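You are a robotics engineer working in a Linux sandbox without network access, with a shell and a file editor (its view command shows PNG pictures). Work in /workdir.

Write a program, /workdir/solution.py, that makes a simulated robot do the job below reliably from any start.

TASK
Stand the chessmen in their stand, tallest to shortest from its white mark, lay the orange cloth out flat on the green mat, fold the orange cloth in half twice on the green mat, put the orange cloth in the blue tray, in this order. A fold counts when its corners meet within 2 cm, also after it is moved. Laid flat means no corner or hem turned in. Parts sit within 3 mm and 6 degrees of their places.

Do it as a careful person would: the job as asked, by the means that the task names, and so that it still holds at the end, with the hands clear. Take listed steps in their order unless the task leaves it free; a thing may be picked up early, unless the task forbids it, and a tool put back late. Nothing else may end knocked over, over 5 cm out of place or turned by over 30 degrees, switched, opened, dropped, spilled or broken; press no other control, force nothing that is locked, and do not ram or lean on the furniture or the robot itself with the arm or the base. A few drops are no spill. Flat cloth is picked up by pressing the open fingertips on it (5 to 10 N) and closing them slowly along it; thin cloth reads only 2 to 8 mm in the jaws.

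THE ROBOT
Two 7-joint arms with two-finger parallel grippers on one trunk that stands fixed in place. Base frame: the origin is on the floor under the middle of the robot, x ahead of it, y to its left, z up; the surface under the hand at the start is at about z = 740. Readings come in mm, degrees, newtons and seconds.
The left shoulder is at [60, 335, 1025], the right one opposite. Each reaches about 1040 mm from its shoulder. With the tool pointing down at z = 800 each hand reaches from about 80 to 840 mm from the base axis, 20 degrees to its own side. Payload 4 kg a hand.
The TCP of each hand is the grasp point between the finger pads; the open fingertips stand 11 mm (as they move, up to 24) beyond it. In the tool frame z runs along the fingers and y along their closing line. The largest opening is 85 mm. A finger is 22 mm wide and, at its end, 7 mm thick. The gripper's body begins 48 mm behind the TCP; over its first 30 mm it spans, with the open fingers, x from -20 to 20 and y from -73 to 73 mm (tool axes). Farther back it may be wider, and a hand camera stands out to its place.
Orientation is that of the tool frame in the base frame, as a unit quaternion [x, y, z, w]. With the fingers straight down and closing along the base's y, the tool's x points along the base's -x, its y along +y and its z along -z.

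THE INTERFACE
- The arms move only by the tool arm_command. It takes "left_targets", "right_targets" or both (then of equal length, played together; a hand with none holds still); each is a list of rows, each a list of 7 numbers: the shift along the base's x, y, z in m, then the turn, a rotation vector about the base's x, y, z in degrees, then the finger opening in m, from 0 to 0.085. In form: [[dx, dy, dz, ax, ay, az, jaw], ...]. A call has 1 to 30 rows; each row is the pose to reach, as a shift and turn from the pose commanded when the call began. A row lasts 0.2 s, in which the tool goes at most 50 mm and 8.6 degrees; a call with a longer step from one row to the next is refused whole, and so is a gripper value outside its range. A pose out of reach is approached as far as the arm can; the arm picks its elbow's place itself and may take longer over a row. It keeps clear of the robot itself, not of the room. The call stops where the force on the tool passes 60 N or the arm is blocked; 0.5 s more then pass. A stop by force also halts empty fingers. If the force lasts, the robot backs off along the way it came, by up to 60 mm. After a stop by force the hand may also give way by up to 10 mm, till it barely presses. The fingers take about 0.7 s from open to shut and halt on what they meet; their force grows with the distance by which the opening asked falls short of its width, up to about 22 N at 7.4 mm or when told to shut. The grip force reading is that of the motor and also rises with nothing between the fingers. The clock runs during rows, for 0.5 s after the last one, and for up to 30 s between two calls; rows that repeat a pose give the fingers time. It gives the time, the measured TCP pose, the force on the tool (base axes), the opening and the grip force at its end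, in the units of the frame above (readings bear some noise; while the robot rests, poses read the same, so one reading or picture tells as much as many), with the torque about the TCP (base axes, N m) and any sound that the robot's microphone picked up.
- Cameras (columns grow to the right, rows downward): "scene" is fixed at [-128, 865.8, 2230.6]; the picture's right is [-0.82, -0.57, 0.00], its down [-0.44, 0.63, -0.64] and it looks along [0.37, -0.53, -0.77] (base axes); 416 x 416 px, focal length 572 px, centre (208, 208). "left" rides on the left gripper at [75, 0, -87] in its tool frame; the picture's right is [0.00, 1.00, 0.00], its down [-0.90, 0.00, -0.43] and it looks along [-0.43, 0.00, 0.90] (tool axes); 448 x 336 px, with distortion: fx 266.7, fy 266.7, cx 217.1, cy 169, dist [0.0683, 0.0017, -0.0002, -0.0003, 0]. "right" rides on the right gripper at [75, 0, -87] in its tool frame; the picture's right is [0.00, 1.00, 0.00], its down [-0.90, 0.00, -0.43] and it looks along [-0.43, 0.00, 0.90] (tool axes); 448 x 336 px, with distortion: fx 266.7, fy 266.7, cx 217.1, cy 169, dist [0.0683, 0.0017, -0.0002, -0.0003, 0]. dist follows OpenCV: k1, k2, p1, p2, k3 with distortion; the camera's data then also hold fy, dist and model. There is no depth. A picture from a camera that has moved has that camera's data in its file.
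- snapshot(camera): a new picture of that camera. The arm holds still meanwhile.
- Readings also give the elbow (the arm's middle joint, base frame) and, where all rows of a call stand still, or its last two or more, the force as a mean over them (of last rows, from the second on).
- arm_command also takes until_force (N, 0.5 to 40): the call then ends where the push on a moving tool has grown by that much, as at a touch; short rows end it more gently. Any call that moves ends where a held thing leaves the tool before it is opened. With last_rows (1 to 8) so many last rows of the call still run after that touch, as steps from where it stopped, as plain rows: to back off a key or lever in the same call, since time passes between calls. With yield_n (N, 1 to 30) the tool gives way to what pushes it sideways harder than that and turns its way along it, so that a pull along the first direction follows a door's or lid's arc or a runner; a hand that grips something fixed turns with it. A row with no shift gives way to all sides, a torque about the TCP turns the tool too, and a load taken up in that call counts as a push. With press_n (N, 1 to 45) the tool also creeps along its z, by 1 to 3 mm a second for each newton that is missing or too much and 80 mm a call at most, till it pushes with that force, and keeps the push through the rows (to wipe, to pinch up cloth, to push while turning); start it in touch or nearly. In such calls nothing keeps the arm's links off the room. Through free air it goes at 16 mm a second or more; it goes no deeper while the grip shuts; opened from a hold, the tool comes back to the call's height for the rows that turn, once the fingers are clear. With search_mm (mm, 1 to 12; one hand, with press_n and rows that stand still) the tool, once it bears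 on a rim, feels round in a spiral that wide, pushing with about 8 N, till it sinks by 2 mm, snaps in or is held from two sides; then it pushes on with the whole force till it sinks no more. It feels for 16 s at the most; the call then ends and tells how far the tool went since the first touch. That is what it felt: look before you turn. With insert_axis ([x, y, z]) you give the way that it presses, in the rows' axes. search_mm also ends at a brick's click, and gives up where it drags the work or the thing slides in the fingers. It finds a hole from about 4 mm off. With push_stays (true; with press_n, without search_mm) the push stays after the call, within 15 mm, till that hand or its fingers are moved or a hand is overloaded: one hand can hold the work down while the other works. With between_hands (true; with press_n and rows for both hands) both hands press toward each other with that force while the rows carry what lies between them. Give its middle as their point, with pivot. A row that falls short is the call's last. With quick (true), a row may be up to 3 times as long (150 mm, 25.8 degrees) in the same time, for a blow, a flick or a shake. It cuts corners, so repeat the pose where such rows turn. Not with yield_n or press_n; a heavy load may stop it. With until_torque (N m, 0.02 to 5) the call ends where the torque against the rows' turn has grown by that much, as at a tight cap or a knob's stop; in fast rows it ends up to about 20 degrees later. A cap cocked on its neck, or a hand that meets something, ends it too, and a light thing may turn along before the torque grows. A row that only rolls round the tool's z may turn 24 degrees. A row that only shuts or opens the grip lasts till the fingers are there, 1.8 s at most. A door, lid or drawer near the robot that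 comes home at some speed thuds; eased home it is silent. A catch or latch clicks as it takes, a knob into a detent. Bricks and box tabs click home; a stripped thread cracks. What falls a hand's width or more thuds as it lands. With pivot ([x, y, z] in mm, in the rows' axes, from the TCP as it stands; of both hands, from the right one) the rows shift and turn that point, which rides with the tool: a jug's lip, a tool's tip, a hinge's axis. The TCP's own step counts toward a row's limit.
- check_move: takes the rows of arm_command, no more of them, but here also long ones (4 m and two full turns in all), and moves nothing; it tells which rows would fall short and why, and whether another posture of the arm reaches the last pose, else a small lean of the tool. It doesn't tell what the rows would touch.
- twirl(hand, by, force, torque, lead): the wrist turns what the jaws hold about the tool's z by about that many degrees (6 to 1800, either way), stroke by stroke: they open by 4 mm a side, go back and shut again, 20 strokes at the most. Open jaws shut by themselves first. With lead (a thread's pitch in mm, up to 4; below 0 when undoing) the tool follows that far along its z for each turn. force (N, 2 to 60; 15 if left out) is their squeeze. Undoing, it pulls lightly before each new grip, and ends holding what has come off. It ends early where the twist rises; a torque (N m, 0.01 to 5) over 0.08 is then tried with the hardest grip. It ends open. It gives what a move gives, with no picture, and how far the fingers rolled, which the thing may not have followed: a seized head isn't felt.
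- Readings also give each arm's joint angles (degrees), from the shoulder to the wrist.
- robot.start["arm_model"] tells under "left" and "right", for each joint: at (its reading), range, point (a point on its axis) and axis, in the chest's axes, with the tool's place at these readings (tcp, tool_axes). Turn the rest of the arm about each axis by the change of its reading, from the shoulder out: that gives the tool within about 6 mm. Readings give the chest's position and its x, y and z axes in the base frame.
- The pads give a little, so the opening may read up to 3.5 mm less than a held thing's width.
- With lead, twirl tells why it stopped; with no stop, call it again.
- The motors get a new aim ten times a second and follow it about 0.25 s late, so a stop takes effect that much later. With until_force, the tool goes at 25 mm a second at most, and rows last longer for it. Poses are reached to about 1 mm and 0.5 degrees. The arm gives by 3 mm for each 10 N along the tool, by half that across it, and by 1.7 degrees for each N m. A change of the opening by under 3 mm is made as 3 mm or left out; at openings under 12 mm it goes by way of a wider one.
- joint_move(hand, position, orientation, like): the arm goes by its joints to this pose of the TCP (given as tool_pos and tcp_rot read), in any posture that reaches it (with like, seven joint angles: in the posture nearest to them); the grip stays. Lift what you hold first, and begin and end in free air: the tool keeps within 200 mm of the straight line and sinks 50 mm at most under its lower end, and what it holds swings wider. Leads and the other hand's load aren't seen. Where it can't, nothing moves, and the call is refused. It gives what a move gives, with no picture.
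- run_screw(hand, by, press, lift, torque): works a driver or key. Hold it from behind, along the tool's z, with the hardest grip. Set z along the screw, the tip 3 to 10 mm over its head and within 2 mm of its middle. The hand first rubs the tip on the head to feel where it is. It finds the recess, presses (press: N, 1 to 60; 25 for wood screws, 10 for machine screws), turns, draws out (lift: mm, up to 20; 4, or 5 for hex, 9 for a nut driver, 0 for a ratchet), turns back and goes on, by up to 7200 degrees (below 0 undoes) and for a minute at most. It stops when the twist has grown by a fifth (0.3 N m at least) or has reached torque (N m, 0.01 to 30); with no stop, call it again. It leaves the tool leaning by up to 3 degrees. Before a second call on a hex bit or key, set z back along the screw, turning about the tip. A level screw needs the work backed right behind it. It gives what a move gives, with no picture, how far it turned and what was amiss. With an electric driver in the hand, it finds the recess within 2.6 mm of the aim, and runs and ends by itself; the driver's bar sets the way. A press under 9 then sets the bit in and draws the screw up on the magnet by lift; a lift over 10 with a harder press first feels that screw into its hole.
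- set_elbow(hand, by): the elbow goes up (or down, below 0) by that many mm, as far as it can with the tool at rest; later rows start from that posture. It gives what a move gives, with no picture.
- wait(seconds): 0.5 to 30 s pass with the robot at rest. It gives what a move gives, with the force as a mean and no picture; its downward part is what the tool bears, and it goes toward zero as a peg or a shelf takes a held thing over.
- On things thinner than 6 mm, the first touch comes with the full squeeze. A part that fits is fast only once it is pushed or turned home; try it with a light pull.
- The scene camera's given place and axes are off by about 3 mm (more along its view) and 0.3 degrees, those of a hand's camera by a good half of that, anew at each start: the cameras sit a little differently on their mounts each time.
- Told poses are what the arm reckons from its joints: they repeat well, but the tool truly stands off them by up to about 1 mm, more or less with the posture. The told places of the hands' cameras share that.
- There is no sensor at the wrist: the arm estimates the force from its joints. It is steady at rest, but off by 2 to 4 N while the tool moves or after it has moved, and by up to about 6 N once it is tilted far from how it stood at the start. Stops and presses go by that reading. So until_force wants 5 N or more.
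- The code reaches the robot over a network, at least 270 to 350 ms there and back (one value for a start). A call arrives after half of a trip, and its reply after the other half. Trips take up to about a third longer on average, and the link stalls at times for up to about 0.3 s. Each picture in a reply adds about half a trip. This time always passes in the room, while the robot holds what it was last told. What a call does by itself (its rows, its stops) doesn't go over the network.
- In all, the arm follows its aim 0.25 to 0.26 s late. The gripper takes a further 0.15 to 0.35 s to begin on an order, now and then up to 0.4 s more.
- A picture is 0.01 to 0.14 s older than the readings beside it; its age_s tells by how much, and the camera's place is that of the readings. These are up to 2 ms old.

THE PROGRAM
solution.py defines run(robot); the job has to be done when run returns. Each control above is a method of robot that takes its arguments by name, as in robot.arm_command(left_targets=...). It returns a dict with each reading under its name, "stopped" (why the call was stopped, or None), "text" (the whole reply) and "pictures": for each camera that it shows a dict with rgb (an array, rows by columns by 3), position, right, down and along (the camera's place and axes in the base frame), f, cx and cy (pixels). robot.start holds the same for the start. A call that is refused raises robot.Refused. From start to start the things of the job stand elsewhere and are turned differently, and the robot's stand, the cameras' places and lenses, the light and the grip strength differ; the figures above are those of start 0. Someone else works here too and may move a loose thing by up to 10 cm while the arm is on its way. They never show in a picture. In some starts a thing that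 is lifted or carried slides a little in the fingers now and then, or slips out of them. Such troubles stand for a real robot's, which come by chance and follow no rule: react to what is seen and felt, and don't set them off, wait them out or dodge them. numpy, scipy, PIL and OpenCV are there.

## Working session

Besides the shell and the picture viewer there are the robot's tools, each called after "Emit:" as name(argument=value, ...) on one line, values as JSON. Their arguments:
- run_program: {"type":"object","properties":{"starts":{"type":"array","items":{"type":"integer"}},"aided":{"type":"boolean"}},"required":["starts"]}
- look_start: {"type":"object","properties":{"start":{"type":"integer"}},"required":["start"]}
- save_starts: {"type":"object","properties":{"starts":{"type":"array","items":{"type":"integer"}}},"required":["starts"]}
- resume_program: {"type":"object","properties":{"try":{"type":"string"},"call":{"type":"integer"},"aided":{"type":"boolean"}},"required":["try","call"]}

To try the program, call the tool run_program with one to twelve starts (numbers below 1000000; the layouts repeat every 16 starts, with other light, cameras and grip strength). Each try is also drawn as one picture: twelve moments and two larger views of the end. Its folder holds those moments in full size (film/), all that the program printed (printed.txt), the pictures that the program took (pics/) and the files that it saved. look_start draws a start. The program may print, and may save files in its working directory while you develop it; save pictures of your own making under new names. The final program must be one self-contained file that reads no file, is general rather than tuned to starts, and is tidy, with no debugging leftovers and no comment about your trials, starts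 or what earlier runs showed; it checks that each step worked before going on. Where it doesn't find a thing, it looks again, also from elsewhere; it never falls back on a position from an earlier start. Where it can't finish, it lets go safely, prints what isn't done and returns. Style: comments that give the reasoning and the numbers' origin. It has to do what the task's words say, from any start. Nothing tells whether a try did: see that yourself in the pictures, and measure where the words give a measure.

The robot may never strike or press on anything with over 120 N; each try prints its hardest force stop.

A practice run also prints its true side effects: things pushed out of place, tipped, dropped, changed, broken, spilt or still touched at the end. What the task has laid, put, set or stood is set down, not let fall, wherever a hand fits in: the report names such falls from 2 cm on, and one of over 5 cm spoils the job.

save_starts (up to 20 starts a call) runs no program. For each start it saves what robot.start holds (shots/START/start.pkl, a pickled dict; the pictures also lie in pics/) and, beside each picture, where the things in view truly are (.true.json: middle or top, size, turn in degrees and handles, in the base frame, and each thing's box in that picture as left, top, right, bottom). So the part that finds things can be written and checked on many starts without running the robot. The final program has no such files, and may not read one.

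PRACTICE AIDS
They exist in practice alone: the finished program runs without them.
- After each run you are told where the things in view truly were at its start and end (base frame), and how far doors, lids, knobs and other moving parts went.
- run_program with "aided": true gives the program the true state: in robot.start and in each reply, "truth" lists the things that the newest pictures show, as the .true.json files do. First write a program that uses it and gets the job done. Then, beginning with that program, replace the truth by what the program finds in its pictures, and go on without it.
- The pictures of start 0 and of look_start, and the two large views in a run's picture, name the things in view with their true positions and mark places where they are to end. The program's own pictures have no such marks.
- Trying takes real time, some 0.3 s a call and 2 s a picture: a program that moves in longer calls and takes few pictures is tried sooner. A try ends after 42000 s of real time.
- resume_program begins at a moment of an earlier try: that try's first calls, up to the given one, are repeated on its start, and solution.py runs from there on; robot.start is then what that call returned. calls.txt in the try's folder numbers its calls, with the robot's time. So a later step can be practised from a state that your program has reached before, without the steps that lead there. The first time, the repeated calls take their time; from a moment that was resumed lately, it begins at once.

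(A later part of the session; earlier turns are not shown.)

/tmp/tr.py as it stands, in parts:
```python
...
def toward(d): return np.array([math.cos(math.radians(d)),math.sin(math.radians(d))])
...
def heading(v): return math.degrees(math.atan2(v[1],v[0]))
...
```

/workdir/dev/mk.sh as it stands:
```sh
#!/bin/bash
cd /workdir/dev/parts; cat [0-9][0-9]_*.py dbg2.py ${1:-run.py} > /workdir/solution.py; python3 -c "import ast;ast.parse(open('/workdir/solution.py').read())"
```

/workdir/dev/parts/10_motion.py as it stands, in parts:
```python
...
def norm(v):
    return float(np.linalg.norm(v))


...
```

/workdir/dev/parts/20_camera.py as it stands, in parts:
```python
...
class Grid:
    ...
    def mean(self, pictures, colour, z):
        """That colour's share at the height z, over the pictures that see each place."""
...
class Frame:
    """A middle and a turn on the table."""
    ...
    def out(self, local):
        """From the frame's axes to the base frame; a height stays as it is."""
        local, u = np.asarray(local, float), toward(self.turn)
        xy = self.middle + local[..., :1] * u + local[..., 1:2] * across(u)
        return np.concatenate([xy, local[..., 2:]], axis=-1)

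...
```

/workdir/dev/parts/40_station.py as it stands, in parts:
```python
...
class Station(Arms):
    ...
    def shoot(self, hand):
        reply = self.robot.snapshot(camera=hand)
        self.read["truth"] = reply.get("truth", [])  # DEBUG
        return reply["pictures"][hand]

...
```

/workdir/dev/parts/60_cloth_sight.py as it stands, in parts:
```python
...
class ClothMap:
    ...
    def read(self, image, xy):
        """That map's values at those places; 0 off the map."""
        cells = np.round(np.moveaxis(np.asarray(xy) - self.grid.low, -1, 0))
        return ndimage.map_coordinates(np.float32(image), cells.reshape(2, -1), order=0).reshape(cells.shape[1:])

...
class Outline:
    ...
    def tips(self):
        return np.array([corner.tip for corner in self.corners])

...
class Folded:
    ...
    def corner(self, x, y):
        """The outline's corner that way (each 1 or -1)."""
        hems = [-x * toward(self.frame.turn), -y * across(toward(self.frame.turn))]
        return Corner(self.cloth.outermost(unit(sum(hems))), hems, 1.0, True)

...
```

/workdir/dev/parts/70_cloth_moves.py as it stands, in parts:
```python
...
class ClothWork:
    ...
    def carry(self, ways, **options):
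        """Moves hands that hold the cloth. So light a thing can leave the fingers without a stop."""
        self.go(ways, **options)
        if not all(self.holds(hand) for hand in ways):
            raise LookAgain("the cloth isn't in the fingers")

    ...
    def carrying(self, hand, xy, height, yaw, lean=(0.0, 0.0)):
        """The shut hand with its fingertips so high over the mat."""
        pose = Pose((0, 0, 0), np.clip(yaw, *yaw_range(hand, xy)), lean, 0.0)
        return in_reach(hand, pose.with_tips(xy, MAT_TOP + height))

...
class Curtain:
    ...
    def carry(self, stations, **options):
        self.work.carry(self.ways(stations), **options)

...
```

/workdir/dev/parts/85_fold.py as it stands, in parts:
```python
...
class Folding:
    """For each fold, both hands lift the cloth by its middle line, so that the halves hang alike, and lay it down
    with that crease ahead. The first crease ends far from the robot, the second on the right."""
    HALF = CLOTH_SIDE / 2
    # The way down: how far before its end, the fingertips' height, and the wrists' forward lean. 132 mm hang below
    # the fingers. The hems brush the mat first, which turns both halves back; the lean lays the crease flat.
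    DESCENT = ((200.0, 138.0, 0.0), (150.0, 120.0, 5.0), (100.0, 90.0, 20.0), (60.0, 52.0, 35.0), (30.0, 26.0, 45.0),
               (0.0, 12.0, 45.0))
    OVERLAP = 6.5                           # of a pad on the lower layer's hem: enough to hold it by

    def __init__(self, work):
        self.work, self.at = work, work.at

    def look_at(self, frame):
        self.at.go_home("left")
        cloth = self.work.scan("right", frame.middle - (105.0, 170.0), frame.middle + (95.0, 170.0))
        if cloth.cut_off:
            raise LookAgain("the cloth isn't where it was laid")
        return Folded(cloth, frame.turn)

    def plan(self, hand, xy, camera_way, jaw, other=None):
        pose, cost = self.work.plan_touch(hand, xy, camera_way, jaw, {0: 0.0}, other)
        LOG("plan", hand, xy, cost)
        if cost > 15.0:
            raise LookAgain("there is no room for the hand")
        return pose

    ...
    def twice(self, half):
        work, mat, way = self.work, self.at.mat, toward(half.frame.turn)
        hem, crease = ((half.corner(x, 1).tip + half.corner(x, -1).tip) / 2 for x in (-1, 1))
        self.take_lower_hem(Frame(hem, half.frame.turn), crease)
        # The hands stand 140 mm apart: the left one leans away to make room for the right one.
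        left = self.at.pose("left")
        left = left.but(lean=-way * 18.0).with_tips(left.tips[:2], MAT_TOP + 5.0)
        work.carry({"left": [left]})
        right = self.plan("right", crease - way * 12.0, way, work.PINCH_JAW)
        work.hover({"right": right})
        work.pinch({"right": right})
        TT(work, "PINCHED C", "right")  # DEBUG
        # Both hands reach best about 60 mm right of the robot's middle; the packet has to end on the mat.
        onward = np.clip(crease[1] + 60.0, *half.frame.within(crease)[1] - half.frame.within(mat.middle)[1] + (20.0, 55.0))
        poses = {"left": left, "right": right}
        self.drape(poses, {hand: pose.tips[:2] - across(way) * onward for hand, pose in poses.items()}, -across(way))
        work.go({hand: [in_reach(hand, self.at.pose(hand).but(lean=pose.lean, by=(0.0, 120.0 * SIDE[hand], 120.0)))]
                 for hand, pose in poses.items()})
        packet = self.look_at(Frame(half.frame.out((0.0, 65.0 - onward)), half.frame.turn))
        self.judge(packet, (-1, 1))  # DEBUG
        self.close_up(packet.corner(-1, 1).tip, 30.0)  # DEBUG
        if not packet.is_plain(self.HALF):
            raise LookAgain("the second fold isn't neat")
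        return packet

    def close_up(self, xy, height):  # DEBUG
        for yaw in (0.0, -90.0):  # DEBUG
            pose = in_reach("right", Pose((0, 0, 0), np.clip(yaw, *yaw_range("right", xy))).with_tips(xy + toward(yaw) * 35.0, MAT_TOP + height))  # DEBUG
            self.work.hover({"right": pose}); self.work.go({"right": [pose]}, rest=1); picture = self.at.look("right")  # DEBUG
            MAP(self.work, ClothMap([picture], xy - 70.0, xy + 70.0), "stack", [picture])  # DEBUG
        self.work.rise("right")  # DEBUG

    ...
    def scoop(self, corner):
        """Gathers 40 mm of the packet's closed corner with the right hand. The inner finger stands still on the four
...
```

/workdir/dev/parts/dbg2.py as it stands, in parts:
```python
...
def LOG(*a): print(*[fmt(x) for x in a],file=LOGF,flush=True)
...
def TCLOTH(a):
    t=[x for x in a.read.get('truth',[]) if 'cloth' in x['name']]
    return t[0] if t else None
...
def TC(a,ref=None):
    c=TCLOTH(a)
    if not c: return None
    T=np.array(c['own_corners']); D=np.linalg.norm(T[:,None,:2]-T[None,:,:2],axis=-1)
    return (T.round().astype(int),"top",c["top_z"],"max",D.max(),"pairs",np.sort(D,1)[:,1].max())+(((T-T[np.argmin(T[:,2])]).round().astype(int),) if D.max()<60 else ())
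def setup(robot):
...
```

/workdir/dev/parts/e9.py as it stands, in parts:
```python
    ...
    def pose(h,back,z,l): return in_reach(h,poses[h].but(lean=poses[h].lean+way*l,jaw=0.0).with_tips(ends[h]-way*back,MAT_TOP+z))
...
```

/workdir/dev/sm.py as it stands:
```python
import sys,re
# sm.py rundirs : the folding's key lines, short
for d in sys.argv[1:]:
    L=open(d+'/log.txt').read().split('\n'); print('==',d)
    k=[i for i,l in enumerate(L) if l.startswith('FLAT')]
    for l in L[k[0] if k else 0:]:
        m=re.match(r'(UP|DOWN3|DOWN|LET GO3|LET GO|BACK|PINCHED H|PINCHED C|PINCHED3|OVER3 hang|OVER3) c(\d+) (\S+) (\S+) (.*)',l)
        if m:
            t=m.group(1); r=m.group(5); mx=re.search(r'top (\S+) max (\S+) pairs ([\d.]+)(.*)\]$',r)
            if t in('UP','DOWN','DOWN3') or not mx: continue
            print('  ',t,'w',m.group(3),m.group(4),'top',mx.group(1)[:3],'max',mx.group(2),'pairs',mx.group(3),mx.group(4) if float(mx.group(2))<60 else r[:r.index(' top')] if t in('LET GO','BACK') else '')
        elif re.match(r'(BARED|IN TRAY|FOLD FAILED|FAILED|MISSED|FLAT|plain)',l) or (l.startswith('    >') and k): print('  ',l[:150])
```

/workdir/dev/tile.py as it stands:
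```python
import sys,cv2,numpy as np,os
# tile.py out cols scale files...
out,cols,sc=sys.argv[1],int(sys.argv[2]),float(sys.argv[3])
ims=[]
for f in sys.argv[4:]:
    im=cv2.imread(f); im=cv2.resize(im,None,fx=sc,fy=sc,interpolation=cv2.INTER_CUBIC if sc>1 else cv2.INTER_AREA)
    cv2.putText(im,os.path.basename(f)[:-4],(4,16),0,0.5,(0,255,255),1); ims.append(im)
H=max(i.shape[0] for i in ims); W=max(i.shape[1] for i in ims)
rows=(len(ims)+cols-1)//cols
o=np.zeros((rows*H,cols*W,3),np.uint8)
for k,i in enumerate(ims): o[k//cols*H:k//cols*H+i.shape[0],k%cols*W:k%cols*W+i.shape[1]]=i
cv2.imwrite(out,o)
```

View /workdir/dev/v.png

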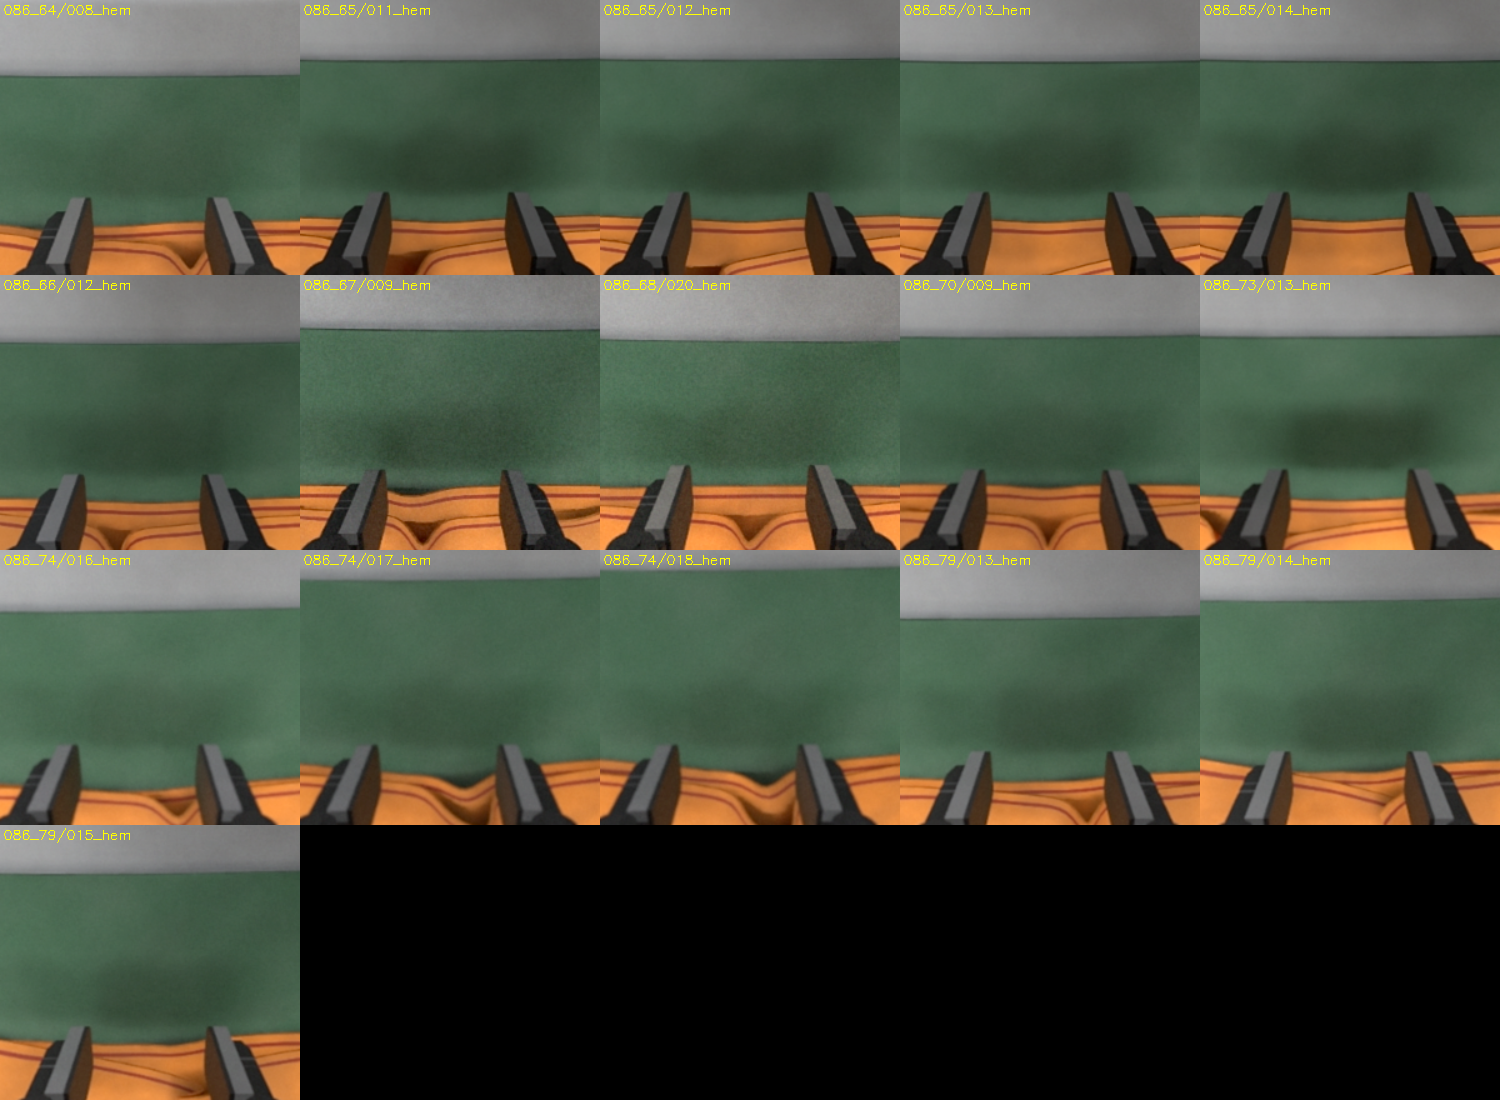

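```bash
cd /workdir && for s in 64 66 67 68 70 73 74 79; do echo == $s; sed -n '/^PINCHED H/,/^plain/p' runs/086_start$s/log.txt | grep -E "^(PINCHED C|UP|DOWN|  pinch|  go.* l .* r )" | head -7 | sed -e 's/ top.*//' -e 's/F \[[^]]*\]//g' | cut -c1-130; done; python3 - <<'E'
import re,glob,os,subprocess
fs=[]
for s in (64,67,73):
    d='runs/086_start%d'%s; calls=open(d+'/calls.txt').read().split('\n')
    if s==64: print(calls[:3],calls[330:334])
E
```

```text
== 64
  pinch t630 r [535 -85 771] y-180 l1  w6.8
PINCHED C c632 2.70 4.60 [[[404 -213 745] [398 38 745] [400 34 747] [404 -209 747]]
  go t635 l [390 -86 920] y-0 l18  w2.7 r [534 -87 918] y-180 l0  w4.6
UP c635 2.70 4.60 [[[393 -88 773] [395 -66 776] [387 -60 783] [393 -97 776]]
  go t639 l [392 100 909] y-0 l18  w2.7 r [534 100 906] y-180 l0  w4.6
  go t643 l [391 -116 776] y-0 l47  w2.3 r [534 -117 773] y-180 l45  w4.6
DOWN c643 2.30 4.60 [[[394 21 746] [393 25 747] [394 23 749] [393 16 745]]
== 66
  pinch t747 r [539 13 770] y-180 l0  w6.4
PINCHED C c749 2.40 4.00 [[[408 -104 747] [404 130 751] [399 139 745] [407 -111 745]]
  go t752 l [398 12 920] y0 l18  w2.4 r [537 14 918] y-180 l0  w4.4
UP c752 2.40 4.40 [[[401 0 779] [399 37 781] [401 32 777] [402 3 781]]
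  go t756 l [398 162 908] y-0 l18  w2.4 r [537 164 905] y-180 l0  w4.4
  go t760 l [399 -54 775] y-1 l48  w2.0 r [536 -53 773] y-181 l45  w4.0
DOWN c760 2.00 4.00 [[[394 72 745] [405 89 754] [397 87 746] [396 76 745]]
== 67
  pinch t629 r [491 64 771] y-179 l0  w2.1
PINCHED C c631 2.10 2.10 [[[351 181 755] [347 185 745] [350 -64 745] [357 -54 747]]
  go t634 l [343 60 921] y1 l18  w2.1 r [490 62 918] y-179 l0  w2.1
UP c634 2.10 2.10 [[[355 96 783] [342 71 783] [359 59 773] [365 54 778]]
  go t637 l [342 212 908] y0 l18  w2.1 r [489 213 906] y-179 l0  w2.1
  go t642 l [344 -4 775] y1 l49  w2.1 r [491 -3 773] y-180 l45  w2.1
DOWN c642 2.10 2.10 [[[353 135 760] [342 134 748] [360 134 746] [360 126 745]]
== 68
  pinch t1068 r [535 -40 770] y-180 l0  w2.3
PINCHED C c1070 2.10 2.30 [[[396 -166 745] [405 -154 747] [400 84 751] [391 86 745]]
  go t1072 l [384 -38 920] y1 l18  w2.1 r [533 -41 919] y-180 l0  w2.3
UP c1072 2.10 2.30 [[[405 -46 770] [427 -46 775] [402 -20 776] [394 -40 774]]
  go t1076 l [383 143 908] y0 l18  w2.1 r [530 139 905] y-180 l0  w2.3
  go t1080 l [385 -74 775] y1 l48  w2.1 r [533 -77 773] y-179 l45  w2.3
DOWN c1080 2.10 2.30 [[[409 72 747] [415 63 745] [404 66 756] [397 68 746]]
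== 70
  pinch t808 r [637 -40 770] y-181 l0  w8.0
PINCHED C c810 2.10 2.50 [[[501 80 748] [494 85 746] [497 -168 745] [503 -155 748]]
  go t812 l [488 -38 906] y-0 l18  w2.1 r [636 -40 918] y-181 l0  w2.5
UP c812 2.10 2.50 [[[524 -2 768] [507 -18 764] [513 -42 756] [524 -50 763]]
  go t816 l [489 140 907] y-1 l18  w2.1 r [634 138 906] y-181 l9  w2.5
  go t820 l [488 -76 775] y-0 l48  w2.1 r [636 -77 772] y-180 l45  w2.5
DOWN c820 2.10 2.50 [[[511 66 755] [498 67 749] [505 69 747] [510 63 745]]
== 73
  pinch t709 r [538 61 770] y-180 l1  w7.1
PINCHED C c711 1.70 2.30 [[[401 188 745] [405 176 747] [405 -66 747] [403 -68 745]]
  go t714 l [394 58 920] y-0 l18  w1.7 r [537 60 918] y-180 l0  w2.3
UP c714 1.70 2.30 [[[386 82 779] [400 84 785] [396 32 781] [403 48 780]]
  go t717 l [395 212 908] y-0 l18  w1.7 r [536 212 906] y-180 l5  w2.3
  go t722 l [394 -6 775] y-1 l48  w1.7 r [537 -3 774] y-180 l45  w2.3
DOWN c722 1.70 2.30 [[[394 139 747] [407 137 749] [395 122 745] [405 135 746]]
== 74
  pinch t1044 r [639 -88 770] y-181 l0  w2.4
PINCHED C c1046 1.70 1.90 [[[508 -209 745] [510 29 745] [512 31 746] [517 -199 747]]
  go t1052 l [509 -87 912] y-1 l18  w1.7 r [638 -88 917] y-181 l0  w1.9
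UP c1052 1.70 1.90 [[[522 -81 767] [516 -65 783] [520 -60 775] [534 -88 783]]
  go t1056 l [511 101 908] y-1 l18  w1.7 r [638 96 907] y-181 l4  w1.9
  go t1060 l [507 -115 776] y-1 l46  w1.7 r [638 -119 772] y-181 l45  w1.9
DOWN c1060 1.70 1.90 [[[509 24 747] [509 14 748] [518 20 749] [517 12 745]]
== 79
  pinch t769 r [587 -135 770] y-181 l0  w5.9
PINCHED C c772 2.10 2.10 [[[454 -16 752] [449 -12 745] [453 -260 745] [454 -241 747]]
  go t774 l [449 -134 920] y-0 l18  w2.1 r [586 -136 918] y-181 l0  w2.1
UP c774 2.10 2.10 [[[457 -109 778] [455 -129 779] [454 -135 777] [472 -144 777]]
  go t778 l [452 52 908] y-1 l18  w2.1 r [587 50 905] y-180 l0  w2.1
  go t782 l [448 -162 777] y0 l44  w2.1 r [585 -166 773] y-180 l45  w2.1
DOWN c782 2.10 2.10 [[[456 -24 752] [452 -27 747] [453 -29 746] [466 -35 745]]
['1 3.2 s joint_move', '2 5.9 s joint_move', '3 8.6 s arm_command'] ['331 643.3 s snapshot', '332 646.3 s arm_command', '333 646.6 s snapshot', '334 650.0 s arm_command']
```

```bash
cd /workdir && python3 - <<'E'
s=open('dev/parts/85_fold.py').read()
s=s.replace('right = self.plan("right", crease - way * 12.0, way, work.PINCH_JAW)','right = self.plan("right", crease - way * self.CREASE_IN, way, work.PINCH_JAW)')
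s=s.replace('    OVERLAP = 6.5 ','    CREASE_IN = 3.0\n    OVERLAP = 6.5 ')
s=s.replace('''        self.close_up(packet.corner(-1, 1).tip, 30.0)  # DEBUG\n''','')
open('dev/parts/85_fold.py','w').write(s)
E
cat > dev/parts/r3.py <<'E'
def run(robot):
    at,w=setup(robot); f=Folding(w)
    half=f.look_at(Frame(at.mat.out((-40.0,-7.0)),0.0))
    try:
        p=f.twice(half); C=p.corner(1,-1); yaw=f.scoop(C)
        h0=heading(-C.inward); c=at.pose('right').tips[:2]+C.inward*100
        def st(h,r=115): return w.carrying('right',c+toward(h)*r,40.0,yaw+h-h0,toward(h)*30)
        w.carry({'right':[st(h0,140)]},step=10.0); c=c+toward(h0)*25
        for k,step in enumerate((20.0,6.0,6.0)):
            w.carry({'right':[st(h0-30*k-a) for a in (10,20,30)]},step=step,rest=1); at.shoot('right')
            T=np.array(TCLOTH(at)['own_corners'])[:,:2].mean(axis=0); t=at.pose('right').tips[:2]
            LOG('PIVOT',h0-30*k-30,heading(t-T),norm(t-T),T,TC(at)[3:])
    except LookAgain as why: print(why); LOG('FAILED',why)
E
bash dev/mk.sh r3.py; python3 dev/undef.py
```

```text
(no output)
```

Emit:
resume_program(try="063_start58", call=276, aided=true)

```text
start 58: the program ran to its end; ended at 701 s after 60 calls; force stops 0; side effects: polishing cloth is still touched; picture: runs/087_start58/film.png
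truly, at the start (base frame, mm): walnut display stand middle [637.0, 287.0, 750.0], turned -81.0 degrees; brass king middle [475.0, 137.0, 780.0], turned -68.0 degrees; brass queen middle [476.0, 380.0, 775.0], turned 122.0 degrees; brass bishop middle [550.0, 230.0, 770.0], turned -24.0 degrees; brass rook middle [550.0, 143.0, 765.0], turned 138.0 degrees; brass pawn middle [481.0, 196.0, 761.0], turned 138.0 degrees; brass pawn middle [460.0, 331.0, 761.0], turned -12.0 degrees; orange cloth middle [835.0, -335.0, 758.0], its own corners [[755.0, -291.0, 749.0], [752.0, -386.0, 751.0], [935.0, -331.0, 741.0], [875.0, -206.0, 741.0]], 35% lying open; green mat top [612.0, -80.0, 744.0], turned 90.0 degrees; blue tray top [556.0, -390.0, 744.0], turned 85.0 degrees; blue tray middle [556.0, -390.0, 752.0], turned -95.0 degrees
truly, at the end (base frame, mm): walnut display stand middle [637.0, 288.0, 750.0], turned -82.0 degrees; brass king middle [622.0, 392.0, 792.0], turned -52.0 degrees; brass queen middle [628.0, 350.0, 787.0], turned 142.0 degrees; brass bishop middle [634.0, 309.0, 782.0], turned -4.0 degrees; brass rook middle [640.0, 267.0, 777.0], turned 157.0 degrees; brass pawn middle [646.0, 226.0, 773.0], turned 155.0 degrees; brass pawn middle [652.0, 184.0, 773.0], turned 4.0 degrees; orange cloth middle [497.0, -75.0, 753.0], its own corners [[544.0, 6.0, 746.0], [553.0, 3.0, 745.0], [551.0, 3.0, 749.0], [537.0, 5.0, 745.0]], 23% lying open; green mat top [612.0, -80.0, 744.0], turned 90.0 degrees; blue tray top [556.0, -390.0, 744.0], turned 85.0 degrees; blue tray middle [556.0, -390.0, 752.0], turned -95.0 degrees; red tape gun middle [509.0, 697.0, 769.0], turned 5.0 degrees
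```

```bash
cd /workdir && d=$(ls -d runs/* | tail -1); python3 dev/sm.py $d; grep -E "^(PIVOT|UP|DOWN|  pinch)" $d/log.txt | cut -c1-170
```

```text
== runs/087_start58
   BACK w 30.00 50.40 top 767 max 295.03 pairs 15.30 [[[501 -236 748] [497 59 745] [500 50 747] [504 -221 757]]
   BARED [-1.06 -1.92] [17.93 18.91]
   PINCHED H w 1.90 50.40 top 782 max 253.02 pairs 13.93 
   PINCHED C w 1.90 3.10 top 791 max 258.03 pairs 14.32 
   LET GO w 22.10 22.10 top 763 max 14.32 pairs 6.08  [[-1 6 1] [3 14 1] [4 12 4] [0 0 0]]
   plain [151.6 154. ] 0.96 0
   PINCHED3 w 22.10 6.00 top 783 max 14.56 pairs 6.08  [[-1 6 1] [4 14 1] [4 11 4] [0 0 0]]
  pinch t622 r [643 -89 770] y-180 l0 F [-1.3 -0.7 8.2] w6.5
UP c627 1.90 3.10 [[[485 -101 777] [495 -65 777] [487 -63 781] [489 -113 782]] top 925.00 max 50.04 pairs 12.65 [[0 0 0] [10 36 0] [2 38 4] [4 -12 5]]]
DOWN c635 1.90 3.10 [[[483 13 746] [488 21 746] [490 22 748] [485 7 745]] top 785.00 max 15.81 pairs 6.32 [[-2 6 1] [3 14 1] [5 15 3] [0 0 0]]]
PIVOT -70.52 -58.62 152.01 [506.5 -16.5] [max 16.40 pairs 7.62 [[-7 -6 1] [0 0 0] [-1 -3 4] [-10 -13 0]]]
PIVOT -100.52 -88.02 148.79 [523. -0.8] [max 16.55 pairs 7.07 [[-10 -2 1] [0 0 0] [-3 -2 4] [-15 -7 0]]]
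PIVOT -130.52 -119.76 147.59 [546.2 4.2] [max 16.12 pairs 7.07 [[-9 3 1] [0 0 0] [-2 0 4] [-16 2 0]]]
```

```bash
cd /workdir && d=runs/086_start77; grep -vE "^  go t|^   hem" $d/log.txt | sed -n '/^MAP 1 /,$p' | sed -e 's/ F \[[^]]*\]//g' | cut -c1-150 | grep -E "^(MAP|LOOK|kite|double|lay|slide|MISSED|OUTL|    >|  lifted|  taut)" | sed -e 's/\(^MAP.* open [0-9.]*\).*/\1/' | head -70
```

```text
MAP 1 scan t510 open 0.24
OUTLINE 0.24 [] 461
MAP 2 close t516 open 0.10
  lifted t533 r [577 -388 791] y-133 l0 w2.7
kite
MAP 3 scan t551 open 0.36
MAP 4 close t566 open 0.10
  lifted t580 r [444 -86 792] y-199 l0 w0.0
MISSED [right]
  lifted t595 r [443 -87 795] y-199 l0 w2.3
kite
MAP 5 scan t615 open 0.54
double [0.00 1.50]
  lifted t635 l [421 -138 791] y153 l0 w2.7
  taut t643 l [278 -49 1064] y115 l9 w2.7 r [407 -322 1064] y-65 l9 w2.3
MAP 6 scan t667 open 0.54
OUTLINE 0.54 [241.3 241.3] 415
  lifted t698 l [363 24 794] y58 l0 w30.4 r [372 -194 794] y-93 l0 w2.7
  taut t704 l [272 23 1063] y90 l0 w30.4 r [272 -232 1063] y-90 l4 w2.3
lay True 253.76 [False True]
MAP 7 scan t726 open 0.29
OUTLINE 0.29 [0.] 186
  lifted t746 l [350 -255 796] y163 l0 w3.5 r [569 -227 793] y-1 l0 w2.3
  taut t753 l [272 12 1064] y90 l1 w3.5 r [272 -220 1064] y-90 l4 w2.3
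lay True 227.96 [False True]
MAP 8 scan t774 open 0.35
OUTLINE 0.35 [105.6 105.6] 317
slide right [463.2 -35.3] [-53.5 12.9] 0.00
MAP 9 close t793 open 0.08
  lifted t804 r [416 -21 788] y-192 l0 w0.0
MISSED [right]
  lifted t819 r [416 -22 794] y-192 l0 w2.3
kite
MAP 10 scan t838 open 0.45
double [0.30 1.50]
  lifted t859 l [434 -122 796] y152 l0 w2.3
  taut t866 l [282 -57 1064] y115 l8 w2.3 r [403 -314 1064] y-65 l8 w2.3
MAP 11 scan t890 open 0.52
OUTLINE 0.52 [0.] 413
  lifted t909 l [380 15 796] y113 l15 w2.3 r [383 -164 796] y-94 l14 w2.3
  taut t916 l [273 -10 1064] y90 l15 w2.3 r [271 -250 1064] y-90 l16 w2.3
lay True 227.66 [False True]
MAP 12 scan t938 open 0.97
OUTLINE 0.97 [293.3 294.6 293.9 287.2] 0
  lifted t956 l [334 10 794] y87 l0 w2.7 r [326 -240 794] y-91 l0 w2.3
  taut t960 l [272 39 1063] y90 l0 w2.7 r [272 -215 1063] y-90 l3 w2.3
lay True 253.36 [True True]
MAP 13 scan t982 open 0.95
OUTLINE 0.95 [284.3 296.3 293.1 295.3] 11
slide left [576.1 42.2] [3.5 3.5] 0.00
slide left [323.3 37.7] [-3. 4.] 0.00
slide right [316.1 -222.5] [-3.6 -3.5] 0.00
slide right [576.4 -218. ] [3.3 -3.8] 0.00
MAP 14 scan t1041 open 0.98
OUTLINE 0.98 [291.6 297.8 296.8 301.8] 0
```

View /workdir/runs/086_start77/film.png

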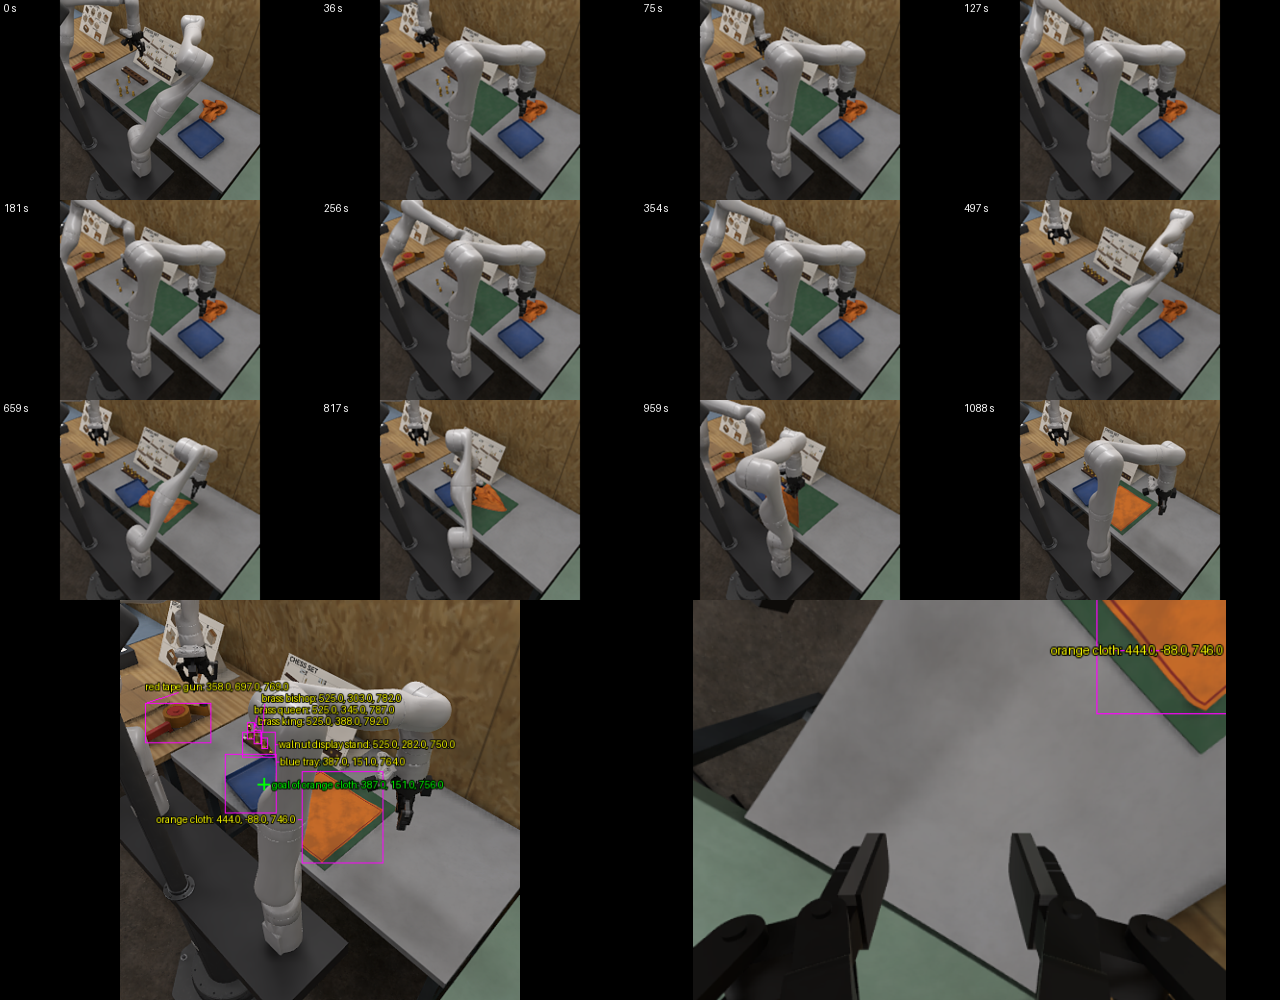

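```bash
cd /workdir && d=runs/086_start77; sed -n '/^MAP 1 /,/^MAP 4 /p' $d/log.txt | cut -c1-210 | head -30; awk '$2>490 && $2<620 && /snapshot/' $d/calls.txt | tr '\n' ';'; python3 dev/tile.py dev/v.png 5 0.65 $(for n in $(awk '$2>500 && $2<620 && /snapshot/{printf "%03d\n",$1}' $d/calls.txt); do ls $d/pics/${n}_*.png; done | head -10)
```

```text
MAP 1 scan t510 open 0.24 [[[555 -412] 0.57 F e33] [[656 -389] 0.23  e74]] | [[[540 -345 741] [588 -419 755] [703 -331 770] [669 -264 748]] 811.00 0.26]
OUTLINE 0.24 [] 461
  go t516 r [576 -390 860] y-132 l0 F [0.5 -0.5 -0.8] w50.3
MAP 2 close t516 open 0.10 [] | [[[540 -345 741] [588 -419 755] [703 -331 770] [669 -264 748]] 811.00 0.26]
  go t518 r [577 -389 860] y-132 l0 F [0.3 -0.7 -0.3] w50.3
  go t520 r [577 -388 764] y-133 l0 F [1. 0.3 1.3] w50.3
  press t522 r [578 -389 763] y-133 l0 F [0.9 -0.7 6.2] w51.1
  pinch t531 r [579 -390 767] y-133 l0 F [1.8 -1.5 6.6] w5.1
  lifted t533 r [577 -388 791] y-133 l0 F [1.2 0.6 -0.2] w2.7
  go t540 r [327 46 1168] y-45 l8 F [1.3 -0.2 -0.7] w2.7
  go t545 r [625 -245 802] y-45 l0 F [0.4 1. -0.3] w2.7
kite
  go t548 l [370 -80 944] y-0 l0 F [-0.6 0.3 -1.1] w84.6
  go t551 l [524 -79 943] y0 l0 F [0.5 2.8 1.7] w84.6
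MAP 3 scan t551 open 0.36 [[[411 -73] 0.99 F e4] [[440 -67] 0.47  e29]] | [[[587 -172 750] [575 -167 745] [432 -29 745] [413 -77 745]] 806.00 0.35]
  let go t560 r [625 -244 893] y-45 l0 F [0.1 0.6 -0.5] w44.9
  go t566 r [441 -84 860] y-199 l0 F [0.6 0.3 -0.2] w49.5
MAP 4 close t566 open 0.10 [[[413 -76] 0.99 F e1] [[439 -70] 0.46  e27]] | [[[587 -172 750] [575 -167 745] [432 -29 745] [413 -77 745]] 796.00 0.37]
284 497.4 s snapshot;286 500.0 s snapshot;288 502.4 s snapshot;290 504.9 s snapshot;292 508.5 s snapshot;294 510.8 s snapshot;296 516.4 s snapshot;306 548.8 s snapshot;308 551.2 s snapshot;314 566.8 s snapshot;329 612.8 s snapshot;331 615.2 s snapshot;ls: cannot access 'runs/086_start77/pics/288_*.png': No such file or directory
ls: cannot access 'runs/086_start77/pics/292_*.png': No such file or directory
ls: cannot access 'runs/086_start77/pics/294_*.png': No such file or directory
ls: cannot access 'runs/086_start77/pics/296_*.png': No such file or directory
ls: cannot access 'runs/086_start77/pics/329_*.png': No such file or directory
ls: cannot access 'runs/086_start77/pics/331_*.png': No such file or directory
```

View /workdir/dev/v.png

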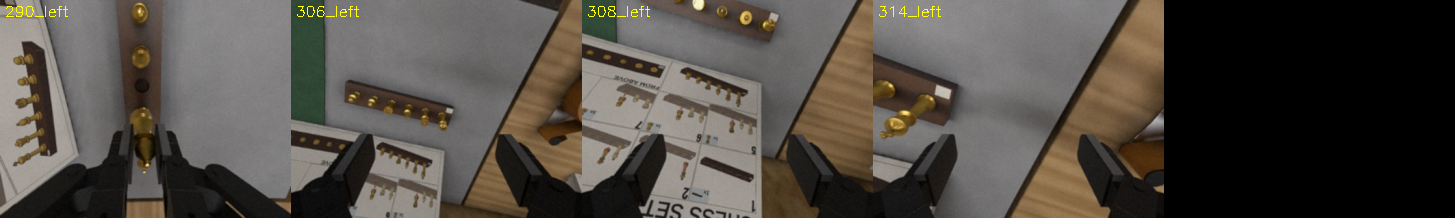

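```bash
cd /workdir && d=runs/086_start77; cat > dev/pk.py <<'E'
import sys,pickle,cv2,numpy as np
# pk.py cols scale pkl... : the raw pictures of saved maps
ims=[]
for f in sys.argv[3:]:
    for p in pickle.load(open(f,'rb'))['pics']:
        a=np.clip(np.float32(p['rgb']),0,255).astype(np.uint8)[...,::-1]; a=cv2.resize(a,None,fx=float(sys.argv[2]),fy=float(sys.argv[2]),interpolation=cv2.INTER_AREA)
        cv2.putText(a,f[5:-4].replace('start','').replace('map_',''),(3,14),0,0.45,(0,255,255),1); ims.append(a)
c=int(sys.argv[1]); ims+=[ims[0]*0]*(-len(ims)%c)
cv2.imwrite('dev/v.png',np.vstack([np.hstack(ims[i:i+c]) for i in range(0,len(ims),c)]))
E
python3 dev/pk.py 5 0.62 $d/map_00{1,3,5,6}_scan.pkl; sed -n '/^MAP 4 /,/^MAP 6 /p' $d/log.txt | cut -c1-150 | grep -v "^MAP" | head -24
```

```text
  go t569 r [444 -86 860] y-199 l0 F [-0.4 -0.4 1.2] w49.5
  go t571 r [443 -87 768] y-199 l0 F [-0.6 -0.5 1.7] w49.9
  press t572 r [443 -86 767] y-199 l0 F [-1.4 -0.4 5.4] w50.3
  pinch t578 r [445 -85 770] y-199 l0 F [0.8 0.5 6.8] w0.0
  lifted t580 r [444 -86 792] y-199 l0 F [0.6 -0.6 0.3] w0.0
 > stopped in row 5 (right hand): the held thing left the tool; the commanded pose is now the measured one
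MISSED [right]
  go t582 r [444 -86 795] y-199 l0 F [0.6 -0.6 0.5] w50.3
  go t583 r [443 -87 767] y-199 l0 F [0.1 -0.7 1.5] w50.3
  press t584 r [443 -87 767] y-199 l0 F [-1. -1.5 7. ] w51.1
  pinch t593 r [444 -86 770] y-199 l0 F [0.3 -0.3 6. ] w4.3
  lifted t595 r [443 -87 795] y-199 l0 F [0.1 0.3 1. ] w2.3
  go t604 r [327 46 1168] y-45 l8 F [-0.4 -1.5 0. ] w2.3
  go t609 r [626 -245 802] y-45 l0 F [0.1 -0.1 0.1] w2.3
kite
  go t612 l [371 -80 944] y-0 l0 F [0.3 2.1 -0.9] w84.6
  go t615 l [524 -80 944] y0 l0 F [-0.8 0.6 -2.2] w84.6
double [0.00 1.50]
  go t622 l [420 -138 859] y152 l0 F [-0.8 -0.3 0.3] w49.9
  go t624 l [421 -138 767] y153 l0 F [-1.3 2.3 1.1] w49.9
  press t625 l [421 -139 766] y153 l0 F [-1.9 3.2 7.4] w50.3
  pinch t633 l [422 -141 770] y153 l0 F [-0.9 -0.6 6.8] w3.1
  lifted t635 l [421 -138 791] y153 l0 F [0.3 2. -0.2] w2.7
  go t639 l [292 -79 1064] y115 l8 F [-0.7 -0.7 0.6] w2.7 r [393 -293 1064] y-64 l8 F [1. 0.4 1. ] w2.3
```

View /workdir/dev/v.png

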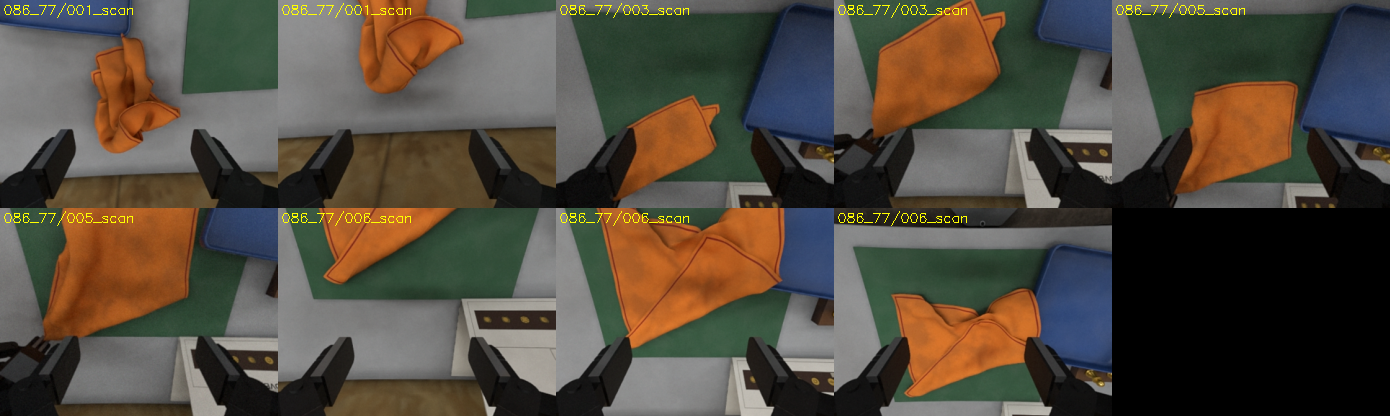

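```bash
cd /workdir && ls -d runs/*start{13,29,45,61,77} 2>/dev/null; for d in $(ls -d runs/*start{13,45,61} 2>/dev/null); do ls $d/film | tail -1; done; python3 dev/tile.py dev/v.png 4 0.8 $(for d in $(ls -d runs/*start{13,61} 2>/dev/null | tail -7); do ls $d/film/* | grep -v end | tail -1; done) runs/086_start77/film/$(ls runs/086_start77/film | head -1); sed -n '/^MAP 1 /,/^MAP 3 /p' runs/059_start61/log.txt | cut -c1-170 | head
```

```text
runs/031_start45
runs/035_start13
runs/036_start13
runs/038_start13
runs/059_start61
runs/086_start77
11_401s.png
11_495s.png
11_457s.png
11_339s.png
11_1032s.png
MAP 1 scan t287 open 0.24 [[[557 -413] 0.57 F e32] [[662 -392] 0.39  e73]] | [[[540 -345 741] [588 -419 755] [703 -331 770] [669 -264 748]] 811.00 0.26]
OUTLINE 0.24 [] 460
  go t293 r [577 -388 860] y-145 l0 F [0.1 -0.5 -1.1] w50.5
MAP 2 close t293 open 0.10 [[[559 -410] 0.34 F e31] [[554 -357] 0.24  e18]] | [[[540 -345 741] [588 -419 755] [703 -331 770] [669 -264 748]] 811.00 0.26]
  go t295 r [577 -388 860] y-145 l0 F [0.7 0. -0.2] w50.5
  go t297 r [577 -388 764] y-145 l0 F [-0.5 0.6 1.2] w50.5
  press t299 r [578 -388 763] y-145 l0 F [-2.3 -0.6 6.1] w51.2
  pinch t303 r [577 -387 767] y-145 l0 F [-0.7 2. 7.2] w2.8
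  lifted t305 r [577 -388 791] y-145 l0 F [1. 0.5 -1.1] w2.8
  go t313 r [328 48 1168] y-45 l8 F [-0.2 0.4 0.1] w2.8
```

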